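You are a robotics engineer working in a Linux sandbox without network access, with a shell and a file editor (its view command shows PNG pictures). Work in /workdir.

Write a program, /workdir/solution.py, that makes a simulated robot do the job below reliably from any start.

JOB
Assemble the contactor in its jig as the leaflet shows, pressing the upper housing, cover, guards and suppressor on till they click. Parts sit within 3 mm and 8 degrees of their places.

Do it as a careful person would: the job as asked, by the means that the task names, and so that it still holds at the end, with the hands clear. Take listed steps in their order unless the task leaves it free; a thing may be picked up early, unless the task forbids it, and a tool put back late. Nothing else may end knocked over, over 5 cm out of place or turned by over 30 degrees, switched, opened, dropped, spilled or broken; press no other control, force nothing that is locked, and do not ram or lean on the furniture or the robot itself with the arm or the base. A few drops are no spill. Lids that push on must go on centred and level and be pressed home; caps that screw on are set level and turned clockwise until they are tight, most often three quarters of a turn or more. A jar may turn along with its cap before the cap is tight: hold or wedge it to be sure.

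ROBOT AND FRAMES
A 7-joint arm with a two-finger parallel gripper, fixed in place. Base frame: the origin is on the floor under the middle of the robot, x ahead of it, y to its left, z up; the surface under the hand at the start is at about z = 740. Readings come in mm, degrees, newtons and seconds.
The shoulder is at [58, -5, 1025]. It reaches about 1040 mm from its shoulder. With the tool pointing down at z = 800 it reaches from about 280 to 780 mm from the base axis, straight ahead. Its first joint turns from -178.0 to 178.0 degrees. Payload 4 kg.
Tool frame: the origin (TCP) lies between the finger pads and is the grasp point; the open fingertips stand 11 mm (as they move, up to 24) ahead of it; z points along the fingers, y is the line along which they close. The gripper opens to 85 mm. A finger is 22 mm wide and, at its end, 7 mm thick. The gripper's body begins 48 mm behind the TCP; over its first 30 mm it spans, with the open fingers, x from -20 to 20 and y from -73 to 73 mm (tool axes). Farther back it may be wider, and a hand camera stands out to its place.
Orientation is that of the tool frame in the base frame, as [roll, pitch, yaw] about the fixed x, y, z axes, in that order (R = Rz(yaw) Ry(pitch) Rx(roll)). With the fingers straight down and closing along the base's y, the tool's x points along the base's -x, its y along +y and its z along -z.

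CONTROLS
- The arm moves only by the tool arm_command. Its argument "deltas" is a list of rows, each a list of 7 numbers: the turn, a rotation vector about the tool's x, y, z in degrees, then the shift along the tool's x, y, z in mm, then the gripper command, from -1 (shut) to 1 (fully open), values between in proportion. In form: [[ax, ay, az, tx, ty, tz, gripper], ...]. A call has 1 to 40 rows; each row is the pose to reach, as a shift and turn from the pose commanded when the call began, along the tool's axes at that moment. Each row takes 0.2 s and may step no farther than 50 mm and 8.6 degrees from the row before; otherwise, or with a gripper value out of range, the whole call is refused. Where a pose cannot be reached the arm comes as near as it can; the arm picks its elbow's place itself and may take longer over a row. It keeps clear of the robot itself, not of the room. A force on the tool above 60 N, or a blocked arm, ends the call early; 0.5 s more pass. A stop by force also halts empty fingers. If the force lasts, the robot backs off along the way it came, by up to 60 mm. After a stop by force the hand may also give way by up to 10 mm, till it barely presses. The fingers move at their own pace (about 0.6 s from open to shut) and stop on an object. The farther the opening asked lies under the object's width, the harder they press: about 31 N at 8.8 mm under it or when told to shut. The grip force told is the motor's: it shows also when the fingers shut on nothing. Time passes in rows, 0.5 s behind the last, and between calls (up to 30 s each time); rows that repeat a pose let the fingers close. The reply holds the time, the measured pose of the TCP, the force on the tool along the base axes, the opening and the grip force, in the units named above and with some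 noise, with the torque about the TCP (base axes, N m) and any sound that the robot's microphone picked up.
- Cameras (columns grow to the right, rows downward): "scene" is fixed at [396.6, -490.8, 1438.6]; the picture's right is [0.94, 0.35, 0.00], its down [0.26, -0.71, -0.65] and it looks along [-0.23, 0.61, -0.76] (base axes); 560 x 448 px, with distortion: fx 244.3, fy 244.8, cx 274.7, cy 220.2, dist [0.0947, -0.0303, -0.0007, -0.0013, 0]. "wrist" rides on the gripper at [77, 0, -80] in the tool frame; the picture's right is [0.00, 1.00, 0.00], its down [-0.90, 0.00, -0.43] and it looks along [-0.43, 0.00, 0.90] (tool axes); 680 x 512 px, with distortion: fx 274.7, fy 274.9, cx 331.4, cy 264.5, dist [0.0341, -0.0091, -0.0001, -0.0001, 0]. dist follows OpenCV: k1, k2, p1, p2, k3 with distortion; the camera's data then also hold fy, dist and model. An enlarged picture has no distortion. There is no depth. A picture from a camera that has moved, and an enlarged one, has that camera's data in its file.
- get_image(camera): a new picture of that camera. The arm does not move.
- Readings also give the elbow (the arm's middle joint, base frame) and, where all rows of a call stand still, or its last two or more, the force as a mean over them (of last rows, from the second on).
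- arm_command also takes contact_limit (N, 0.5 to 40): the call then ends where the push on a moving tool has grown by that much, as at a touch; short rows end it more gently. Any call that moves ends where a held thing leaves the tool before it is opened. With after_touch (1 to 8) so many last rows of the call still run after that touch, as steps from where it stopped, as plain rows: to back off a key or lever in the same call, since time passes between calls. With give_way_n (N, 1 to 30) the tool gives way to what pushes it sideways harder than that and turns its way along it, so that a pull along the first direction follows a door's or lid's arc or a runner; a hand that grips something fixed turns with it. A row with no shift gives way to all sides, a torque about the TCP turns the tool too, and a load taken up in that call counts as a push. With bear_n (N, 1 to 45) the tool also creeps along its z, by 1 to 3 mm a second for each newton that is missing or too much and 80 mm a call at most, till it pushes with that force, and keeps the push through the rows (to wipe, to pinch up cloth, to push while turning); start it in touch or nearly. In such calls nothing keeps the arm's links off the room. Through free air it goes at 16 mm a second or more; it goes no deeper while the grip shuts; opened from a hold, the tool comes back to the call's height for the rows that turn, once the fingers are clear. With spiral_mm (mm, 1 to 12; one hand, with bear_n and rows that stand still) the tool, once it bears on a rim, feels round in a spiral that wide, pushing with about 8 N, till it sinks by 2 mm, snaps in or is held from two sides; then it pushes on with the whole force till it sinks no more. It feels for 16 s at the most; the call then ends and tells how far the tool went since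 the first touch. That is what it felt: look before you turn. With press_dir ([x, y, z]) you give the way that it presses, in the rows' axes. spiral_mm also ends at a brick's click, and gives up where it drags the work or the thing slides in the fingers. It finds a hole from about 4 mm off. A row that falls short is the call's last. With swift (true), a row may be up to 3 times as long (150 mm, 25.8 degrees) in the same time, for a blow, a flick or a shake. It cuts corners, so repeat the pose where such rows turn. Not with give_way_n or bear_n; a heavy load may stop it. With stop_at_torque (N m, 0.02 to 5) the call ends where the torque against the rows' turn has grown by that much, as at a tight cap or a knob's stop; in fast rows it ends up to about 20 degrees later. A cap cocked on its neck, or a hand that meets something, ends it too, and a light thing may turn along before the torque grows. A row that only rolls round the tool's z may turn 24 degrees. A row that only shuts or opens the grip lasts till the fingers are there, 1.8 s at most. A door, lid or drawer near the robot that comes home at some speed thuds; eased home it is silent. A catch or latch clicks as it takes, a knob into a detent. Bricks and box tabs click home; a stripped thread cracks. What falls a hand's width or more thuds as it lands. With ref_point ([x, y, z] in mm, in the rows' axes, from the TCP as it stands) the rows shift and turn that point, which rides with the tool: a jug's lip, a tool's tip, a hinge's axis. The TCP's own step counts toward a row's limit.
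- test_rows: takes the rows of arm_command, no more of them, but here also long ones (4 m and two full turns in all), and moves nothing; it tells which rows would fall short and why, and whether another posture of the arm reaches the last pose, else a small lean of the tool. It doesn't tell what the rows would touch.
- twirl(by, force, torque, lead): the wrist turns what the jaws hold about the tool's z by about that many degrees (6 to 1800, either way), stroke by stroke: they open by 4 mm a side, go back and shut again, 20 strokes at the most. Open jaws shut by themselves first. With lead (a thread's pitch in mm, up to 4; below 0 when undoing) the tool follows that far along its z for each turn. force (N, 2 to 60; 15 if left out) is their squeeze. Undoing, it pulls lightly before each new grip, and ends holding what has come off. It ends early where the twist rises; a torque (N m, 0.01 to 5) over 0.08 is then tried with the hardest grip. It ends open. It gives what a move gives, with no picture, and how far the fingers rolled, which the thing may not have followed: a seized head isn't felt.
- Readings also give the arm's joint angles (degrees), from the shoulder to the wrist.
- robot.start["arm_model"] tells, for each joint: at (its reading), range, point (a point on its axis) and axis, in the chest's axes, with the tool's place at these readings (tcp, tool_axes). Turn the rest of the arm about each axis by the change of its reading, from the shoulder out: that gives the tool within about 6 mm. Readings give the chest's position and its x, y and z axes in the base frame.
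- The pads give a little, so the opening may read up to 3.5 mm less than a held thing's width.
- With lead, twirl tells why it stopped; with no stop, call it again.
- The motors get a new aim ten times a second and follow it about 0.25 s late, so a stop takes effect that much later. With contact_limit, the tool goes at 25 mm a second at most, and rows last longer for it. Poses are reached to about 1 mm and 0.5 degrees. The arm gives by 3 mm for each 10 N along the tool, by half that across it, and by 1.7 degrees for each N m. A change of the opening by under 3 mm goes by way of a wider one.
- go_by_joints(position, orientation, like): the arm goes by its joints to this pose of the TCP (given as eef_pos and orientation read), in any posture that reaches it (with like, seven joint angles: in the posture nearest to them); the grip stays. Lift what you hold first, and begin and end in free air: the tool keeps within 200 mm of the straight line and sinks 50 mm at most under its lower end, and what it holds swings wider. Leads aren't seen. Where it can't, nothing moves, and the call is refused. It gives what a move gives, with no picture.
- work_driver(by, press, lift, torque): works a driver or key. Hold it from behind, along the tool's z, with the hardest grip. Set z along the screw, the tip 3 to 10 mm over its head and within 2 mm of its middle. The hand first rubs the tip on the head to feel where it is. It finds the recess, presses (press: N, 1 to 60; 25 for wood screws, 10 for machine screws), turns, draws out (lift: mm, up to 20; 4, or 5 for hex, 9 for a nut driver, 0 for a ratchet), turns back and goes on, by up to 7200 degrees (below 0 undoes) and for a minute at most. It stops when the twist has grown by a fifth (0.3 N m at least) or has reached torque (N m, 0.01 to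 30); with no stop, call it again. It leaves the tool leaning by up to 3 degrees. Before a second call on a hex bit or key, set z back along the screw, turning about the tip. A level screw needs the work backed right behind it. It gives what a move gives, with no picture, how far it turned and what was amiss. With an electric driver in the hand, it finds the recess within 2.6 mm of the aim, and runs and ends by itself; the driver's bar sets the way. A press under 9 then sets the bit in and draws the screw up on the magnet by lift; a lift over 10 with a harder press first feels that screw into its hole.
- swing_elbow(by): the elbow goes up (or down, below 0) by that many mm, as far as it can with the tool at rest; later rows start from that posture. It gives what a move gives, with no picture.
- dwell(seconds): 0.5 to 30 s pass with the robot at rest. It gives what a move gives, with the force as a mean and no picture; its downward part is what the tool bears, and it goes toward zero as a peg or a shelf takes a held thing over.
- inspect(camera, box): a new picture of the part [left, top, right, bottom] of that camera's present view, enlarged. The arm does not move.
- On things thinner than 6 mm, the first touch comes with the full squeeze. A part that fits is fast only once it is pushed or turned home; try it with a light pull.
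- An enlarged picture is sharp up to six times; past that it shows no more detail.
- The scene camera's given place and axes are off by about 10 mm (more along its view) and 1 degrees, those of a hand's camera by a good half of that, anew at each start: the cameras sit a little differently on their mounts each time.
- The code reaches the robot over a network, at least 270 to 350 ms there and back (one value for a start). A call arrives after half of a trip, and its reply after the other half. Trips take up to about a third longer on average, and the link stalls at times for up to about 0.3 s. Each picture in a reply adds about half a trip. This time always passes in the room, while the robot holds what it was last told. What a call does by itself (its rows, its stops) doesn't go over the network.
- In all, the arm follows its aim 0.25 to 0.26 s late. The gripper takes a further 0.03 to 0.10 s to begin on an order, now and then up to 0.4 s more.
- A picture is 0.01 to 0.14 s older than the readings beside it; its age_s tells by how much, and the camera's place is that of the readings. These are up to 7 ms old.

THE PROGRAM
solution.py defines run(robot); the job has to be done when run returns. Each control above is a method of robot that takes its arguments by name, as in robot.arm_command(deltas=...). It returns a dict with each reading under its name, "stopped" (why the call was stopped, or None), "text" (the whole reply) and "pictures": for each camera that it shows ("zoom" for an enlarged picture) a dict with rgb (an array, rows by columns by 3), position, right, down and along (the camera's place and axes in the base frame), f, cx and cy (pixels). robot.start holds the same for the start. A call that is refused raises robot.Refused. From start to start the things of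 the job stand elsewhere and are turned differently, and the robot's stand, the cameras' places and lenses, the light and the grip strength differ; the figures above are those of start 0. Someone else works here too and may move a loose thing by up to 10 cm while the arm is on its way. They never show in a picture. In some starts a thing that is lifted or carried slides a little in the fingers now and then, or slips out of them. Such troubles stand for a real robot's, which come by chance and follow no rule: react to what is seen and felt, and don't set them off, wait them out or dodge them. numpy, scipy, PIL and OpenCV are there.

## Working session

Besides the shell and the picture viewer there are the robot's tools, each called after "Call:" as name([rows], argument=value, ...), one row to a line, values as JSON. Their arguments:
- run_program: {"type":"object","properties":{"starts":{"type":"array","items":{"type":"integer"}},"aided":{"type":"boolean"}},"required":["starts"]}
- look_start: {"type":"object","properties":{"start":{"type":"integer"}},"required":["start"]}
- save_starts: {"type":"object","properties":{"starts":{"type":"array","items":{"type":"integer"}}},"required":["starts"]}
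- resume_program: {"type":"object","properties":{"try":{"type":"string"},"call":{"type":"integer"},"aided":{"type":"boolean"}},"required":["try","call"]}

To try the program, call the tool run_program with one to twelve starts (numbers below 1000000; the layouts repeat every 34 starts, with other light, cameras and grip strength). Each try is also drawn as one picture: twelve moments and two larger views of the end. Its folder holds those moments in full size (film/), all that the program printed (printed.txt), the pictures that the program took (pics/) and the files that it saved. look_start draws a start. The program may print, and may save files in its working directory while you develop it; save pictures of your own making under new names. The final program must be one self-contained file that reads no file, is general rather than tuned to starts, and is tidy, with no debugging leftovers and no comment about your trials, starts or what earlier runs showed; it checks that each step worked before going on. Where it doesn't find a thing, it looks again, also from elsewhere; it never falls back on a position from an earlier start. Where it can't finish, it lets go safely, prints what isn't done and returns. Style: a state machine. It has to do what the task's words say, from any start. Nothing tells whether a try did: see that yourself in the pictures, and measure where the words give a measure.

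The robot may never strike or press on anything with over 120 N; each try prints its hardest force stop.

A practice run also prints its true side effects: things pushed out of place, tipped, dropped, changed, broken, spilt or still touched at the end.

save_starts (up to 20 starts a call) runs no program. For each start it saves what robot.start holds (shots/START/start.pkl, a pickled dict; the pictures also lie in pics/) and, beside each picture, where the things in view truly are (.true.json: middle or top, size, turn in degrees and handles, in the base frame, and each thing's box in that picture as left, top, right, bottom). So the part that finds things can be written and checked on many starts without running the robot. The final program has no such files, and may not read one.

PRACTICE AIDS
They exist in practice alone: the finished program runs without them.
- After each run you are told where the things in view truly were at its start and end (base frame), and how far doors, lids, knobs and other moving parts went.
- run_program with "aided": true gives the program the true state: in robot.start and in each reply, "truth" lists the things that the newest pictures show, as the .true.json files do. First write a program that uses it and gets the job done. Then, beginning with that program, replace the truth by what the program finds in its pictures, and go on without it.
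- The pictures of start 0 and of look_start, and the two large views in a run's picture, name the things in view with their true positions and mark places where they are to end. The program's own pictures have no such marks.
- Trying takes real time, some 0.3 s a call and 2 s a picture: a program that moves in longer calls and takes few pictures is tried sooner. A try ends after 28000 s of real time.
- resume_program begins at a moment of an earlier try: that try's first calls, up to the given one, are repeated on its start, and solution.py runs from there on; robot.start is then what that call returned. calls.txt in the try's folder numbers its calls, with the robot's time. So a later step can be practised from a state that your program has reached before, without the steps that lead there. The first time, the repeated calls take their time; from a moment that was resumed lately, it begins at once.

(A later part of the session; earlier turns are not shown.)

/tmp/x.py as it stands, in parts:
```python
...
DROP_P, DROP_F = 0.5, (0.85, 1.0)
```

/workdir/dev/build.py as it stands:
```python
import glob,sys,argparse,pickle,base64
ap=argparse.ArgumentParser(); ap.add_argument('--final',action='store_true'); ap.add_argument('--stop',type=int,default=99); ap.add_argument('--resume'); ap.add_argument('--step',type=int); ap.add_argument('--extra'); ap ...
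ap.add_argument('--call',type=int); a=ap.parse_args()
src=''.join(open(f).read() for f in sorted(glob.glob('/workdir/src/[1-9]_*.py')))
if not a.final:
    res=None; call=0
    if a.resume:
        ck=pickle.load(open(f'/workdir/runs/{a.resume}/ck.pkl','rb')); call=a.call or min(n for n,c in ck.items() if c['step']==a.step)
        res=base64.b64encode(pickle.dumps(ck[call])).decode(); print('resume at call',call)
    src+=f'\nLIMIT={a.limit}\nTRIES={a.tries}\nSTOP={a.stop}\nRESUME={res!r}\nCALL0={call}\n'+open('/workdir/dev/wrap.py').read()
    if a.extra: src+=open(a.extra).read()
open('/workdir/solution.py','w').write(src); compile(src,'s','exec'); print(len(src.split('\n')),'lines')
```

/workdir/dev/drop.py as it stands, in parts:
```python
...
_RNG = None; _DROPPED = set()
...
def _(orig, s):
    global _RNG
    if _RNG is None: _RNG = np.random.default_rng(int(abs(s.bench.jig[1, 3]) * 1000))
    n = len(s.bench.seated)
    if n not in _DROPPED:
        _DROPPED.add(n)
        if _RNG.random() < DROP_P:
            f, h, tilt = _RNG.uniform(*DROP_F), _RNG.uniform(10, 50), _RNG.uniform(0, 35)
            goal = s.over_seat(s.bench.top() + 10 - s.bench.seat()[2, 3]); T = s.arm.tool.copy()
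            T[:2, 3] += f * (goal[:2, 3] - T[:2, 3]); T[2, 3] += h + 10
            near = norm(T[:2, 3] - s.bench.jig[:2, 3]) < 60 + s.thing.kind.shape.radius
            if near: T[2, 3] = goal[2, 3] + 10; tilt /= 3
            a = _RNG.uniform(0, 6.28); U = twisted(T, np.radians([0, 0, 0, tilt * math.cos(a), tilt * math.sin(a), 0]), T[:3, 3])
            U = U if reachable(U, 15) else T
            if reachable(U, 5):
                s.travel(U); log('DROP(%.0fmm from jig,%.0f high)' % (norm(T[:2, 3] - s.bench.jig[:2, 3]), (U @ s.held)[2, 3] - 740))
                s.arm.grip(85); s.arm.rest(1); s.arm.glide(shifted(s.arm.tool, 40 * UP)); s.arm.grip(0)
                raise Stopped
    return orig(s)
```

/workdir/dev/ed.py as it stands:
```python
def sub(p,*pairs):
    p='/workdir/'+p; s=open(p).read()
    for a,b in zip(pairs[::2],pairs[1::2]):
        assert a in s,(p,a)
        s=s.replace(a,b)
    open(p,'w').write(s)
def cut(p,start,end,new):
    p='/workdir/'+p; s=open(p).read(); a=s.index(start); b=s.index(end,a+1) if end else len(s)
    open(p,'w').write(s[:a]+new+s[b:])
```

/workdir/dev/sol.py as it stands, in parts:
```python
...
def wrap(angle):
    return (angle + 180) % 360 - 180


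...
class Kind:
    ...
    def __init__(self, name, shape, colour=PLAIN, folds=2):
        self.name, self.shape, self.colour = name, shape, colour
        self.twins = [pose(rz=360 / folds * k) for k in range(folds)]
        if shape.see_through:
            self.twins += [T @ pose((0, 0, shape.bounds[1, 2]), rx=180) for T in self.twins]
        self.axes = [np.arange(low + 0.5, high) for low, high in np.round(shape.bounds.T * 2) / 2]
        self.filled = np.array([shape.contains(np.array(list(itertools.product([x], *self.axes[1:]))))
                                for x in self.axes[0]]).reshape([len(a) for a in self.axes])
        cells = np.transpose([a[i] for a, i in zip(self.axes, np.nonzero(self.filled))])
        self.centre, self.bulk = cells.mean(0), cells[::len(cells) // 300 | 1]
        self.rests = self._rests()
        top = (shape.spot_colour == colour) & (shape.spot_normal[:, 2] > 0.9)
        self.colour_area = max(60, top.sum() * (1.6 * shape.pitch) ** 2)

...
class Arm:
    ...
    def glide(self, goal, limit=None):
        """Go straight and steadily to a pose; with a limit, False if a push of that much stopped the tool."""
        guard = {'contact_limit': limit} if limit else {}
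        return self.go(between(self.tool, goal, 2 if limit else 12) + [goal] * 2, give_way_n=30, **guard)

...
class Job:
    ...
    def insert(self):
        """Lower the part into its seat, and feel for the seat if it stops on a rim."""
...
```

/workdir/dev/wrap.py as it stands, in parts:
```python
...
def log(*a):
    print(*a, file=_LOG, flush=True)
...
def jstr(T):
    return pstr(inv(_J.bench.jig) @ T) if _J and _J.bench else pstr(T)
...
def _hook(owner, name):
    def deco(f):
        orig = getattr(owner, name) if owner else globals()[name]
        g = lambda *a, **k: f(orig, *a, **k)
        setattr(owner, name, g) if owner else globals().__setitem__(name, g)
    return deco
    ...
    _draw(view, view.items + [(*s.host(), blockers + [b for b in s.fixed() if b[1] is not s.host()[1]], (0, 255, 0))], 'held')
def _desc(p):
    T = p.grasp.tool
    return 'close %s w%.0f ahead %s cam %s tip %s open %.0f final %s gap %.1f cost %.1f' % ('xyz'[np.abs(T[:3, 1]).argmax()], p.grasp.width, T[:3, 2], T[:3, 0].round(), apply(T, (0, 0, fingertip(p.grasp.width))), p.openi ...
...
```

```bash
cd /workdir && python - <<'EOF'
import sys; sys.path.insert(0,'dev')
from ed import *
sub('dev/drop.py',"if _RNG.random() < DROP_P:","if _RNG.random() < DROP_P or n in DROP_AT:","            goal = s.over_seat","            if n in DROP_AT: f = _RNG.uniform(0.95, 1.0)\n            goal = s.over_seat")
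sub('dev/wrap.py',"def _desc(p):","""@_hook(Planner, 'dragging')
def _(orig, s, thing):
    r = orig(s, thing); log('dragging', r and (jstr(r[0]), r[1])); return r
def _desc(p):""","for T in","for T in") if False else sub('dev/wrap.py',"def _desc(p):","""@_hook(Planner, 'dragging')
def _(orig, s, thing):
    r = orig(s, thing); log('dragging', r and (jstr(r[0]), r[1])); return r
def _desc(p):""")
EOF
cat > dev/s.sh <<'EOF'
#!/bin/bash
python /workdir/dev/summ.py "$@" | sed 's/\[[^]]*S\.[0-9]*\]//g; s/ h-\?0\.[0-9]//g; s/mm from jig,[0-9]* high//g; s/ in row [0-9]*: the held thing left[^)]*/left/g; s/RECOVER/R/g; s/PUT_DOWN/PD/g; s/ r0\/0//g; s/ in row 2: it sank[^)]*/sank/g; s/H\.[0-9][0-9] //g'
EOF
chmod +x dev/s.sh; (cat dev/drop.py; echo "DROP_P, DROP_F, DROP_AT = 0.3, (0.8, 1.0), (13, 14)") > /tmp/x.py; python dev/build.py --tries 12 --limit 9000 --extra /tmp/x.py; rm -rf runs/025_start8/pics runs/0[01]*/film; df -h . | tail -1
```

```text
2071 lines
/dev/vda        252G  2.9G   79G   4% /
```

Call:
run_program(starts=[14,15,16,17,18,19], aided=true)

```text
start 14: the program ran to its end; ended at 3149 s after 1084 calls; force stops 0; side effects: none; picture: runs/026_start14/film.png
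truly, at the start (base frame, mm): lower housing middle [525.0, 226.0, 763.0], turned -2.0 degrees; magnet core middle [403.0, 89.0, 755.0], turned -97.0 degrees; copper coil middle [550.0, -169.0, 751.0], turned -138.0 degrees; return spring middle [322.0, 205.0, 747.0], turned 133.0 degrees; contact carrier middle [526.0, 117.0, 757.0], turned -50.0 degrees; brass terminal middle [632.0, 88.0, 748.0], turned 28.0 degrees; brass terminal middle [433.0, -204.0, 748.0], turned -139.0 degrees; brass terminal middle [736.0, 127.0, 748.0], turned -126.0 degrees; brass terminal middle [653.0, -133.0, 748.0], turned 7.0 degrees; brass terminal middle [379.0, -76.0, 748.0], turned -115.0 degrees; brass terminal middle [594.0, -238.0, 748.0], turned -24.0 degrees; contact bridge middle [471.0, -255.0, 751.0], turned 31.0 degrees; contact bridge middle [402.0, -276.0, 751.0], turned 133.0 degrees; contact bridge middle [440.0, -82.0, 751.0], turned 16.0 degrees; upper housing middle [467.0, -6.0, 758.0], turned -2.0 degrees; arc cover middle [722.0, -157.0, 755.0], turned 46.0 degrees
truly, at the end (base frame, mm): lower housing middle [595.0, -27.0, 773.0], turned -90.0 degrees; brass terminal middle [595.0, -54.0, 819.0], turned -91.0 degrees; brass terminal middle [580.0, -1.0, 819.0], turned 90.0 degrees; brass terminal middle [610.0, -54.0, 819.0], turned -90.0 degrees; brass terminal middle [610.0, -1.0, 819.0], turned 90.0 degrees; brass terminal middle [595.0, 0.0, 819.0], turned 90.0 degrees; brass terminal middle [580.0, -55.0, 819.0], turned -90.0 degrees; upper housing middle [595.0, -27.0, 804.0], turned -90.0 degrees; arc cover middle [595.0, -27.0, 831.0], turned 90.0 degrees; finger guard middle [595.0, 8.0, 826.0], turned -90.0 degrees; finger guard middle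 [595.0, -62.0, 826.0], turned -90.0 degrees; surge suppressor middle [595.0, -27.0, 851.0], turned 90.0 degrees; leaflet middle [882.0, -27.0, 873.0], turned -90.0 degrees
The contactor is assembled.
dev: 19 seated, 1084 calls, 4329s

start 15: the program ran to its end; ended at 3168 s after 1127 calls; force stops 0; side effects: none; picture: runs/026_start15/film.png
truly, at the start (base frame, mm): lower housing middle [391.0, 231.0, 763.0], turned -71.0 degrees; magnet core middle [452.0, 1.0, 755.0], turned 106.0 degrees; copper coil middle [462.0, 200.0, 751.0], turned -178.0 degrees; return spring middle [557.0, 198.0, 747.0], turned -13.0 degrees; contact carrier middle [620.0, 279.0, 757.0], turned -6.0 degrees; brass terminal middle [495.0, 82.0, 748.0], turned 165.0 degrees; brass terminal middle [430.0, -277.0, 748.0], turned 69.0 degrees; brass terminal middle [650.0, -104.0, 748.0], turned -43.0 degrees; brass terminal middle [408.0, 65.0, 748.0], turned 32.0 degrees; brass terminal middle [437.0, -70.0, 748.0], turned -95.0 degrees; brass terminal middle [637.0, -155.0, 748.0], turned 127.0 degrees; contact bridge middle [772.0, -233.0, 751.0], turned -4.0 degrees; contact bridge middle [706.0, -111.0, 751.0], turned -16.0 degrees; contact bridge middle [706.0, -69.0, 751.0], turned -175.0 degrees; upper housing middle [714.0, 112.0, 758.0], turned -82.0 degrees; arc cover middle [552.0, -108.0, 755.0], turned 100.0 degrees
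truly, at the end (base frame, mm): lower housing middle [595.0, 23.0, 773.0], turned -90.0 degrees; brass terminal middle [580.0, 50.0, 819.0], turned 90.0 degrees; brass terminal middle [611.0, -4.0, 819.0], turned -90.0 degrees; brass terminal middle [581.0, -4.0, 819.0], turned -90.0 degrees; brass terminal middle [611.0, 50.0, 819.0], turned 90.0 degrees; brass terminal middle [595.0, -4.0, 819.0], turned -90.0 degrees; brass terminal middle [596.0, 50.0, 819.0], turned 90.0 degrees; upper housing middle [595.0, 23.0, 804.0], turned 90.0 degrees; arc cover middle [595.0, 23.0, 831.0], turned 90.0 degrees; finger guard middle [595.0, -12.0, 826.0], turned 90.0 degrees; finger guard middle [595.0, 58.0, 826.0], turned -90.0 degrees; surge suppressor middle [595.0, 23.0, 851.0], turned -91.0 degrees; leaflet middle [882.0, 23.0, 873.0], turned -90.0 degrees
The contactor is assembled.
dev: 19 seated, 1127 calls, 4239s

start 16: the program ran to its end; ended at 2652 s after 945 calls; force stops 0; side effects: none; picture: runs/026_start16/film.png
truly, at the start (base frame, mm): lower housing middle [577.0, 242.0, 763.0], turned -63.0 degrees; magnet core middle [519.0, -34.0, 755.0], turned -115.0 degrees; copper coil middle [716.0, 354.0, 751.0], turned 74.0 degrees; return spring middle [380.0, 363.0, 747.0], turned -46.0 degrees; contact carrier middle [657.0, 422.0, 757.0], turned -159.0 degrees; brass terminal middle [386.0, 161.0, 748.0], turned -150.0 degrees; brass terminal middle [504.0, -136.0, 748.0], turned -110.0 degrees; brass terminal middle [722.0, -33.0, 748.0], turned 13.0 degrees; brass terminal middle [640.0, -230.0, 748.0], turned 122.0 degrees; brass terminal middle [579.0, -282.0, 748.0], turned -47.0 degrees; brass terminal middle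 [435.0, -1.0, 748.0], turned -109.0 degrees; contact bridge middle [730.0, -263.0, 751.0], turned 2.0 degrees; contact bridge middle [508.0, 85.0, 751.0], turned 89.0 degrees; contact bridge middle [445.0, -239.0, 751.0], turned -65.0 degrees; upper housing middle [697.0, 155.0, 758.0], turned 98.0 degrees; arc cover middle [677.0, -129.0, 755.0], turned -149.0 degrees
truly, at the end (base frame, mm): lower housing middle [595.0, 74.0, 773.0], turned -90.0 degrees; brass terminal middle [580.0, 47.0, 819.0], turned -88.0 degrees; brass terminal middle [596.0, 46.0, 819.0], turned -91.0 degrees; brass terminal middle [580.0, 101.0, 819.0], turned 90.0 degrees; brass terminal middle [596.0, 101.0, 819.0], turned 90.0 degrees; brass terminal middle [611.0, 100.0, 819.0], turned 90.0 degrees; brass terminal middle [610.0, 47.0, 819.0], turned -91.0 degrees; upper housing middle [595.0, 74.0, 804.0], turned 90.0 degrees; arc cover middle [595.0, 74.0, 831.0], turned -90.0 degrees; finger guard middle [595.0, 109.0, 826.0], turned -90.0 degrees; finger guard middle [595.0, 38.0, 826.0], turned 90.0 degrees; surge suppressor middle [595.0, 74.0, 851.0], turned 90.0 degrees; leaflet middle [871.0, 119.0, 873.0], turned -92.0 degrees
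The contactor is assembled.
dev: 19 seated, 945 calls, 3526s

start 17: the program ran to its end; ended at 2286 s after 751 calls; force stops 0; side effects: none; picture: runs/026_start17/film.png
truly, at the start (base frame, mm): lower housing middle [383.0, 116.0, 763.0], turned -156.0 degrees; magnet core middle [677.0, 173.0, 755.0], turned 94.0 degrees; copper coil middle [696.0, 345.0, 751.0], turned 155.0 degrees; return spring middle [480.0, 14.0, 747.0], turned -151.0 degrees; contact carrier middle [682.0, 254.0, 757.0], turned 117.0 degrees; brass terminal middle [632.0, 153.0, 748.0], turned 160.0 degrees; brass terminal middle [397.0, 228.0, 748.0], turned 52.0 degrees; brass terminal middle [722.0, -134.0, 748.0], turned 162.0 degrees; brass terminal middle [701.0, -298.0, 748.0], turned -70.0 degrees; brass terminal middle [370.0, -71.0, 748.0], turned -5.0 degrees; brass terminal middle [424.0, -39.0, 748.0], turned -139.0 degrees; contact bridge middle [652.0, -252.0, 751.0], turned 107.0 degrees; contact bridge middle [620.0, -115.0, 751.0], turned -163.0 degrees; contact bridge middle [438.0, -119.0, 751.0], turned 142.0 degrees; upper housing middle [567.0, 249.0, 758.0], turned -89.0 degrees; arc cover middle [766.0, -258.0, 755.0], turned -105.0 degrees
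truly, at the end (base frame, mm): lower housing middle [595.0, 23.0, 773.0], turned 90.0 degrees; contact carrier middle [595.0, 22.0, 805.0], turned 90.0 degrees; brass terminal middle [596.0, -5.0, 819.0], turned -89.0 degrees; brass terminal middle [611.0, 50.0, 819.0], turned 90.0 degrees; brass terminal middle [581.0, 50.0, 819.0], turned 91.0 degrees; brass terminal middle [611.0, -4.0, 819.0], turned -90.0 degrees; brass terminal middle [595.0, 49.0, 819.0], turned 90.0 degrees; brass terminal middle [581.0, -5.0, 819.0], turned -90.0 degrees; contact bridge middle [610.0, 5.0, 825.0], turned 119.0 degrees; contact bridge middle [620.0, -115.0, 751.0], turned -163.0 degrees; contact bridge middle [581.0, 22.0, 825.0], turned -91.0 degrees; upper housing middle [595.0, 23.0, 804.0], turned -90.0 degrees; arc cover middle [766.0, -258.0, 755.0], turned -105.0 degrees; finger guard middle [348.0, -169.0, 749.0], turned 13.0 degrees; finger guard middle [527.0, -137.0, 749.0], turned 34.0 degrees; surge suppressor middle [416.0, 15.0, 750.0], turned -56.0 degrees
Stopped: no success after 14 tries (plan). Not put in: 2 x bridge, 1 x cover, 2 x guard, 1 x suppressor
dev: 13 seated, 751 calls, 3089s

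start 18: the program ran to its end; ended at 3760 s after 1284 calls; force stops 0; side effects: none; picture: runs/026_start18/film.png
truly, at the start (base frame, mm): lower housing middle [618.0, 275.0, 763.0], turned 71.0 degrees; magnet core middle [672.0, 408.0, 755.0], turned 96.0 degrees; copper coil middle [575.0, 488.0, 751.0], turned 1.0 degrees; return spring middle [570.0, 162.0, 747.0], turned 179.0 degrees; contact carrier middle [524.0, 410.0, 757.0], turned 129.0 degrees; brass terminal middle [507.0, 140.0, 748.0], turned -15.0 degrees; brass terminal middle [538.0, -70.0, 748.0], turned -25.0 degrees; brass terminal middle [475.0, 68.0, 748.0], turned -1.0 degrees; brass terminal middle [700.0, -108.0, 748.0], turned 10.0 degrees; brass terminal middle [693.0, -45.0, 748.0], turned -25.0 degrees; brass terminal middle [735.0, 241.0, 748.0], turned -176.0 degrees; contact bridge middle [573.0, -33.0, 751.0], turned 21.0 degrees; contact bridge middle [549.0, 71.0, 751.0], turned -33.0 degrees; contact bridge middle [437.0, -37.0, 751.0], turned 32.0 degrees; upper housing middle [791.0, 429.0, 758.0], turned -174.0 degrees; arc cover middle [701.0, -210.0, 755.0], turned 139.0 degrees
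truly, at the end (base frame, mm): lower housing middle [645.0, 123.0, 773.0], turned 90.0 degrees; brass terminal middle [661.0, 95.0, 819.0], turned -90.0 degrees; brass terminal middle [631.0, 96.0, 819.0], turned -90.0 degrees; brass terminal middle [631.0, 150.0, 819.0], turned 90.0 degrees; brass terminal middle [661.0, 150.0, 819.0], turned 90.0 degrees; brass terminal middle [646.0, 95.0, 819.0], turned -90.0 degrees; brass terminal middle [646.0, 150.0, 819.0], turned 90.0 degrees; upper housing middle [645.0, 123.0, 804.0], turned 90.0 degrees; arc cover middle [645.0, 123.0, 831.0], turned 90.0 degrees; finger guard middle [645.0, 158.0, 826.0], turned 90.0 degrees; finger guard middle [645.0, 88.0, 826.0], turned 90.0 degrees; surge suppressor middle [645.0, 123.0, 851.0], turned 89.0 degrees; leaflet middle [932.0, 123.0, 873.0], turned -90.0 degrees
The contactor is assembled.
dev: 19 seated, 1284 calls, 5586s

start 19: the program ran to its end; ended at 2991 s after 1058 calls; force stops 0; side effects: none; picture: runs/026_start19/film.png
truly, at the start (base frame, mm): lower housing middle [406.0, 55.0, 763.0], turned 89.0 degrees; magnet core middle [477.0, 207.0, 755.0], turned -112.0 degrees; copper coil middle [538.0, 89.0, 751.0], turned 144.0 degrees; return spring middle [576.0, 325.0, 747.0], turned 100.0 degrees; contact carrier middle [791.0, 259.0, 757.0], turned 41.0 degrees; brass terminal middle [635.0, -203.0, 748.0], turned 109.0 degrees; brass terminal middle [600.0, 88.0, 748.0], turned 23.0 degrees; brass terminal middle [703.0, -150.0, 748.0], turned 11.0 degrees; brass terminal middle [742.0, -239.0, 748.0], turned -177.0 degrees; brass terminal middle [294.0, -191.0, 748.0], turned 51.0 degrees; brass terminal middle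 [335.0, -152.0, 748.0], turned 120.0 degrees; contact bridge middle [727.0, -292.0, 751.0], turned 76.0 degrees; contact bridge middle [542.0, -150.0, 751.0], turned 172.0 degrees; upper housing middle [638.0, 155.0, 758.0], turned 167.0 degrees; arc cover middle [494.0, -35.0, 755.0], turned 152.0 degrees; finger guard middle [654.0, -264.0, 749.0], turned -119.0 degrees
truly, at the end (base frame, mm): lower housing middle [596.0, -26.0, 773.0], turned 90.0 degrees; brass terminal middle [581.0, 0.0, 819.0], turned 90.0 degrees; brass terminal middle [611.0, 0.0, 819.0], turned 90.0 degrees; brass terminal middle [596.0, 0.0, 819.0], turned 90.0 degrees; brass terminal middle [611.0, -54.0, 819.0], turned -91.0 degrees; brass terminal middle [596.0, -54.0, 819.0], turned -90.0 degrees; brass terminal middle [581.0, -53.0, 819.0], turned -90.0 degrees; upper housing middle [596.0, -26.0, 804.0], turned 90.0 degrees; arc cover middle [596.0, -26.0, 831.0], turned 90.0 degrees; finger guard middle [595.0, -62.0, 826.0], turned 90.0 degrees; finger guard middle [596.0, 9.0, 826.0], turned -90.0 degrees; surge suppressor middle [596.0, -26.0, 851.0], turned -90.0 degrees; leaflet middle [882.0, -27.0, 873.0], turned -90.0 degrees
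The contactor is assembled.
dev: 19 seated, 1058 calls, 4170s
```

```bash
cd /workdir; dev/s.sh 026
```

```text
## 026_start14 lowe SURVEY low.65 DROP(17) R SEEK low.65 SLID[-0.3, -0.1, -1.3]/0; core DROP(30) R SEEK cor.60 r1/0 PD cor.65; coil; spri spr.77 DROP(39) R SEEK spr.74; carr; uppe DROP(6) R SEEK upp.40 r1/0 upp.74 r0/13 b10 snap; term; term DROP(36) thud R SEEK STOP(left) R SEEK; term h3.0; term DROP(37) R SEEK ter.00 ter.66 r0/26; term ter.67 r1/0 PD ter.66 r1/0 PD ter.67 DROP(47) R SEEK ter.70 r4/0 PD ter.66 r2/0 PD ter.70; term DROP(36) R SEEK ter.67 r2/0 PD ter.66 h2.0; brid DROP(18) R SEEK bri.00 bri.77 r2/2 PD bri.69 r2/0 PD SLID[0.2, 0.1, 1.2]/5 bri.74; brid DROP(6) R SEEK; brid bri.67 r2/0 PD bri.67 r2/0 PD R DROP(19) R SEEK bri.70 r2/0 PD bri.71; cove b10 snap; guar snap; guar gua.71 PD gua.72 STOP(left) R SEEK snap; supp snap || left:  FINISH
## 026_start15 lowe SURVEY low.62; core STOP(left) R SEEK; coil; spri spr.74 spr.16 SEEK spr.75 DROP(21) R SEEK spr.75; carr DROP(24) R SEEK car.70 r1/3 PD STOP(left) R SEEK car.67 r1/3; uppe DROP(13) R SEEK upp.62 r3/6 PD SLID[-1.0, 0.2, -0.3]/-2 upp.63 r3/0 PD upp.71 r1/0 b10 snap; term; term DROP(20) R SEEK; term h2.5; term; term; term ter.69 PD ter.69 PD ter.71 STOP(left) R SEEK h3.4; brid DROP(10) R SEEK bri.00 bri.75 r0/2 b10; brid DROP(6) R SEEK bri.00 bri.77 r2/31 PD bri.74 r4/0 PD bri.74 r3/0 PD bri.68 r1/0 SLID[-1.1, -0.0, -0.0]/-1; brid bri.73 PD bri.73 DROP(16) R SEEK bri.73 r4/0 PD bri.74 r3/0 PD bri.69 r1/0; cove STOP(left) R SEEK snap b10 h2.7; guar b10 snap; guar DROP(55) thud R SEEK gua.68 r1/0 PD gua.71 snap; supp sup.68 r4/0 PD STOP(left) R SEEK sup.68 r4/0 PD SLID[-1.1, 0.2, 2.8]/-1 sup.70 DROP(22) R SEEK snap || left:  FINISH
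## 026_start16 lowe SURVEY low.62 h1.5; core DROP(5) R SEEK cor.59 r1/0 PD cor.65; coil h1.0; spri spr.80; carr; uppe b10 snap; term; term; term DROP(23) R SEEK ter.00 ter.78 r1/3 PD ter.68 h3.8; term; term; term DROP(39) thud R SEEK ter.64 r2/0 PD ter.67 r2/0 PD ter.70 h3.0; brid; brid DROP(6) R SEEK bri.00 bri.75 r2/20 DRAG b4 bri.74 r2/21 DRAG bri.73 r2/21 PD bri.67 r2/0 PD bri.73; brid bri.66 r2/0 PD bri.68 r2/0 PD R DROP(19) R SEEK bri.00 bri.00 SURVEY bri.70 r2/0 PD bri.71; cove snap; guar snap; guar gua.72 PD R snap; supp snap || left:  FINISH
## 026_start17 lowe SURVEY STOP(left) R SEEK; core cor.63 SLID[-0.2, 0.1, 1.5]/-0; coil SLID[-0.4, 0.1, 3.3]/1; spri spr.75; carr DROP(4) R SEEK car.23 r5/0 car.76 r0/9; uppe b10 snap; term; term DROP(40) thud R SEEK SLID[1.1, 0.0, 0.0]/-1 b10 spiral; term h3.1; term b10; term DROP(58) thud R SEEK ter.67 r1/19 PD ter.66 r1/0 PD ter.67; term ter.69 r1/0 PD ter.69 h2.6; brid || left: .73 DROP(6) R SEEK bri.00 bri.76 r2/16 DRAG b4 bri.74 r2/18 DRAG bri.74 r2/13 DRAG bri.73 r2/17 DRAG bri.73 r2/17 DRAG bri.72 r2/18 DRAG bri.75 r2/8 DRAG b4 bri.78 r2/12 DRAG b4 bri.74 r2/11 DRAG bri.75 r2/10 DRAG bri.74 r2/8 DRAG bri.75 r2/10 DRAG bri.75 r2/9 DRAG b4 bri.76 r2/14 DRAG b4 bri.75 r2/13 GIVE_UP
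## 026_start18 lowe SURVEY low.65 DROP(7) R SEEK low.50 r3/0 low.60 r3/0 PD low.60 r2/0 PD SLID[-1.3, 0.1, 2.0]/1 low.67 h1.0; core DROP(14) R SEEK cor.72 r0/15 PD cor.63 SLID[-2.1, -0.1, 0.4]/0; coil; spri spr.74; carr; uppe upp.72 PD SLID[-1.4, 0.0, -0.0]/0 upp.70 DROP(46) R SEEK upp.64 r3/7 PD upp.64 r3/0 PD upp.74 r1/0 b10 snap; term SEEK ter.00 ter.00 SURVEY DROP(36) R SEEK R ter.20 r2/0 bri.26 r4/0 bri.22 r2/0 ter.00 ter.77 r0/44 PD ter.69; term SEEK; term h3.7; term; term; term ter.68 r2/0 PD ter.69 h3.5; brid SLID[-0.1, -0.1, 1.4]/-0; brid DROP(7) R SEEK bri.00 bri.76 r2/10 DRAG b4 bri.73 r2/9 DRAG b4 bri.74 r2/10 DRAG bri.75 r2/10 DRAG bri.75 r2/11 DRAG bri.75 r2/9 DRAG b4 bri.75 r2/11 PD bri.72; brid DROP(28) thud R SEEK bri.71 r2/0 PD bri.67; cove snap; guar DROP(23) R SEEK gua.67 r1/0 PD gua.68 r1/0 PD gua.72 snap; guar gua.68 PD gua.72 DROP(55) thud, thud R SEEK gua.67 r1/0 PD gua.72 snap; supp DROP(11) R SEEK sup.68 r3/0 PD R snap || left:  FINISH
## 026_start19 lowe SURVEY low.59 DROP(33) R SEEK low.59 r0/30; core h1.1; coil; spri spr.73; carr DROP(32) R SEEK; uppe snap; term; term b10; term DROP(70) thud R SEEK h3.1; term; term ter.71 r4/0 PD ter.64 r4/0 PD ter.68 r2/0 PD ter.69 DROP(32) R SEEK ter.00 ter.70 r0/44 b10; term h2.0; brid; brid DROP(2) R SEEK; brid bri.71 r2/0 PD STOP(left) R SEEK bri.71 r4/0 PD bri.72 r3/0 PD bri.71 r1/0 DROP(19) thud R SEEK bri.67 r2/0 PD bri.67 r2/0 PD SLID[0.2, -0.1, 1.4]/6 bri.70 r2/0 PD bri.67 r2/0 PD SLID[0.3, -0.2, 1.2]/6 bri.71 r2/0 PD bri.67 r2/0 PD SLID[0.2, -0.2, 1.0]/6 bri.73; cove DROP(11) R SEEK cov.63 r3/0 PD cov.62 r2/0 PD cov.72 SLID[0.1, -0.1, 1.4]/1 snap; guar SLID[1.4, -0.1, 0.0]/1 b10 spiral STOP(sank) b10 b20 b32 b45 WITHDRAW PD SLID[-2.1, -0.1, -7.4]/-4 gua.68 snap; guar snap; supp sup.68 r3/0 PD SLID[-1.4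, -0.1, 1.8]/4 sup.67 r2/6 snap || left:  FINISH
```

```bash
cd /workdir && for r in 14 16 18; do grep -B3 "== RECOVER" runs/026_start$r/log.txt | grep -v "DROP\|inspect\|^--\|left the tool" | grep -B1 "== RECOVER" | grep -v "g[0-9][0-9] *$\|w 0\.\|w -0\." | grep -v "^==\|^--" | cut -c1-260 | sed 's/  */ /g'; done; echo; awk '/== DRAG/{n++} n>=1&&n<=4' runs/026_start17/log.txt | sed -n '/== DRAG/,/== STUDY/p; /^studied/p' | grep -v "^==" | cut -c1-150 | sed 's/  */ /g; s/stopped in row \([0-9]*\).*/TOUCH \1/; s/contact_limit/c/'
```

```text
 881 t2633 arm21 [ 141.17 -123.98 124.46] r[179.6 -0.2 130.3] F [0.1, -0.7, 0.1] w 85.3 g0 out of reach, approached as far as the arm can: row 21 (row 21: joint 6, 7 at its end (1 is at the shoulder); short by 0.0 mm and 4.0 degrees)
 708 t2008 arm21 [-232.64 -203.15 117.38] r[ 179.7 0. -166.1] F [0.5, 0.4, -0.2] w 85.0 g0 out of reach, approached as far as the arm can: row 21 (row 21: joint 6, 7 at its end (1 is at the shoulder); short by 1.0 mm and 5.0 degrees)
 898 t2544 arm21 [-233.04 -202.25 116.08] r[ 179.8 -0.1 -166.7] F [0.1, 0.6, -1.3] w 85.2 g0 out of reach, approached as far as the arm can: row 21 (row 21: joint 6, 7 at its end (1 is at the shoulder); short by 1.0 mm and 6.0 degrees)
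 500 t1424 arm13 [-120.13 -395. 127.09] r[179.2 -0.8 143.7] F [0.1, 0.7, 1.0] w 84.8 g0 out of reach, approached as far as the arm can: row 12 (row 12: joint 1 at its end (1 is at the shoulder); short by 18.0 mm and 3.0 degrees)
 1257 t3695 arm21 [-155.35 -218.49 115.89] r[ 179.8 -0.1 -173.3] F [0.1, -0.5, 0.2] w 85.2 g0 out of reach, approached as far as the arm can: row 21 (row 21: joint 6, 7 at its end (1 is at the shoulder); short by 1.0 mm and 7.0 degrees)

dragging ('[ 15.38 -5.15 116.67] r[180. 0. 114.9]', array([14.1 , -5.13, 0. ]))
 545 t1518 arm9 [ 15.14 -5.38 162.04] r[180. 0. 115.1] F [0.5, 0.7, 0.1] w 0.0 g25 
 546 t1523 arm18 {'c': 4} [ 15.34 -5.08 130.44] r[-179.9 0.1 115.2] F [-0.16, -0.1, -0.14] w 0.0 g25 
 547 t1526 arm11 {'c': 2} [ 15.44 -4.58 115.54] r[-179.9 0.1 114.7] F [0.3, 0.3, 1.7] w 0.0 g25 TOUCH 10
 548 t1528 arm5 {'bear_n': 4} [ 16.44 -4.58 114.24] r[-180. 0.1 114.6] F [-0.65, -0.81, 3.26] w 0.0 g25 
 549 t1531 arm10 {'c': 6} [ 20.47 8.91 112.04] r[-179.9 0.1 114.7] F [0.01, -0.05, 0.23] w 0.0 g25 
 550 t1533 arm5 [ 20.77 10.01 137.64] r[180. 0.1 114.7] F [0.08, -0.11, 0.23] w 0.0 g25 
studied bridge 0.74 rest 2 tilt 18 [597.94 12.06 825.9 ] at [591.25 11.97 826.51] 19 truth-est [ 0.1 -0.1 -0.9] yaw -0.6 tilt 95 18s
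dragging ('[ -3.67 0.27 118.34] r[180. 0. 24.9]', array([14.1 , -5.13, 0. ]))
 561 t1576 arm21 [ -4.25 0.87 163.34] r[-179.7 -0.2 25.1] F [0.6, -0.6, -0.2] w 0.2 g25 
 562 t1580 arm18 {'c': 4} [ -3.55 0.76 132.14] r[180. -0.2 24.9] F [-0.18, -0.34, -0.1] w 0.2 g25 
 563 t1583 arm11 {'c': 2} [ -3.85 -0.04 115.74] r[180. 0.3 24.9] F [0.04, -0.13, -0.01] w 0.2 g25 
 564 t1585 arm5 [ -3.75 -0.24 140.34] r[180. 0.3 24.9] F [0.23, 0.03, 0.33] w 0.2 g25 
studied bridge 0.74 rest 2 tilt 13 [597.95 12.17 825.49] at [597.94 12.06 825.9 ] 19 truth-est [ 0.1 -0.2 -0.5] yaw -0.9 tilt 93 37s
dragging ('[ -4.19 0.35 116.72] r[180. 0. 24.9]', array([14.1 , -5.13, 0. ]))
 575 t1630 arm21 [ -4.55 0.47 161.54] r[179.9 -0.1 25.1] F [0.0, -0.7, 0.8] w 0.0 g25 
 576 t1635 arm18 {'c': 4} [ -4.15 0.87 130.94] r[179.9 -0.1 25.1] F [0.1, 0.0, 0.14] w 0.0 g25 
 577 t1638 arm11 {'c': 2} [ -3.75 -0.14 113.74] r[179.9 -0.1 24.6] F [0.02, 0.18, -0.08] w 0.0 g25 
 578 t1640 arm5 [ -4.45 -0.23 138.14] r[180. -0.1 24.6] F [0.05, -0.19, 0.14] w 0.0 g25 
studied bridge 0.73 rest 2 tilt 17 [597.87 11.84 825.46] at [597.95 12.17 825.49] 19 truth-est [ 0.1 0.2 -0.5] yaw -0.6 tilt 95 38s
dragging ('[ -3.46 0.18 117.86] r[180. 0. 24.9]', array([14.1 , -5.13, 0. ]))
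 589 t1686 arm21 [ -4.55 1.07 162.84] r[180. 0.1 25. ] F [0.0, 0.9, 0.0] w 0.0 g25 
 590 t1690 arm18 {'c': 4} [ -3.65 0.16 131.74] r[180. 0.1 25.1] F [-0.05, -0.18, 0.03] w 0.0 g25 
 591 t1693 arm11 {'c': 2} [ -2.95 -0.34 114.44] r[180. 0.1 25.1] F [0.09, 0.02, -0.26] w 0.0 g25 
 592 t1695 arm5 [ -3.05 0.16 139.24] r[-179.9 0. 24.6] F [-0.34, -0.22, 0.22] w 0.0 g24 
studied bridge 0.73 rest 2 tilt 17 [597.62 11.75 825.4 ] at [597.87 11.84 825.46] 19 truth-est [ 0.4 0.3 -0.4] yaw -0.4 tilt 95 28s
```

```bash
cd /workdir; ls; ls src dev | head -120; wc -l src/*.py
```

```text
dev
pics
runs
shots
solution.py
src
start0
dev:
R.pkl
base.py
build.py
cal.pkl
cal0.pkl
drop.py
ed.py
good_022.py
h1.pkl
h2.pkl
lib.py
mont.py
rect.py
s.sh
show.sh
side.py
sol.py
src_022
summ.py
sv.py
t1.py
t10.py
t11.py
t12.py
t13.py
t14.py
t15.py
t16.py
t17.py
t18.py
t19.py
t2.py
t20.py
t21.py
t22.py
t23.py
t24.py
t25.py
t26.py
t27.py
t28.py
t29.py
t3.py
t30.py
t31.py
t32.py
t33.py
t34.py
t35.py
t36.py
t37.py
t38.py
t39.py
t4.py
t40.py
t5.py
t6.py
t7.py
t8.py
t9.py
tune.py
wrap.py

src:
1_head.py
2_shapes.py
3_vision.py
4_bench.py
5_plan.py
6_arm.py
7_job.py
   82 src/1_head.py
  272 src/2_shapes.py
  449 src/3_vision.py
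  174 src/4_bench.py
  391 src/5_plan.py
  116 src/6_arm.py
  424 src/7_job.py
 1908 total
```

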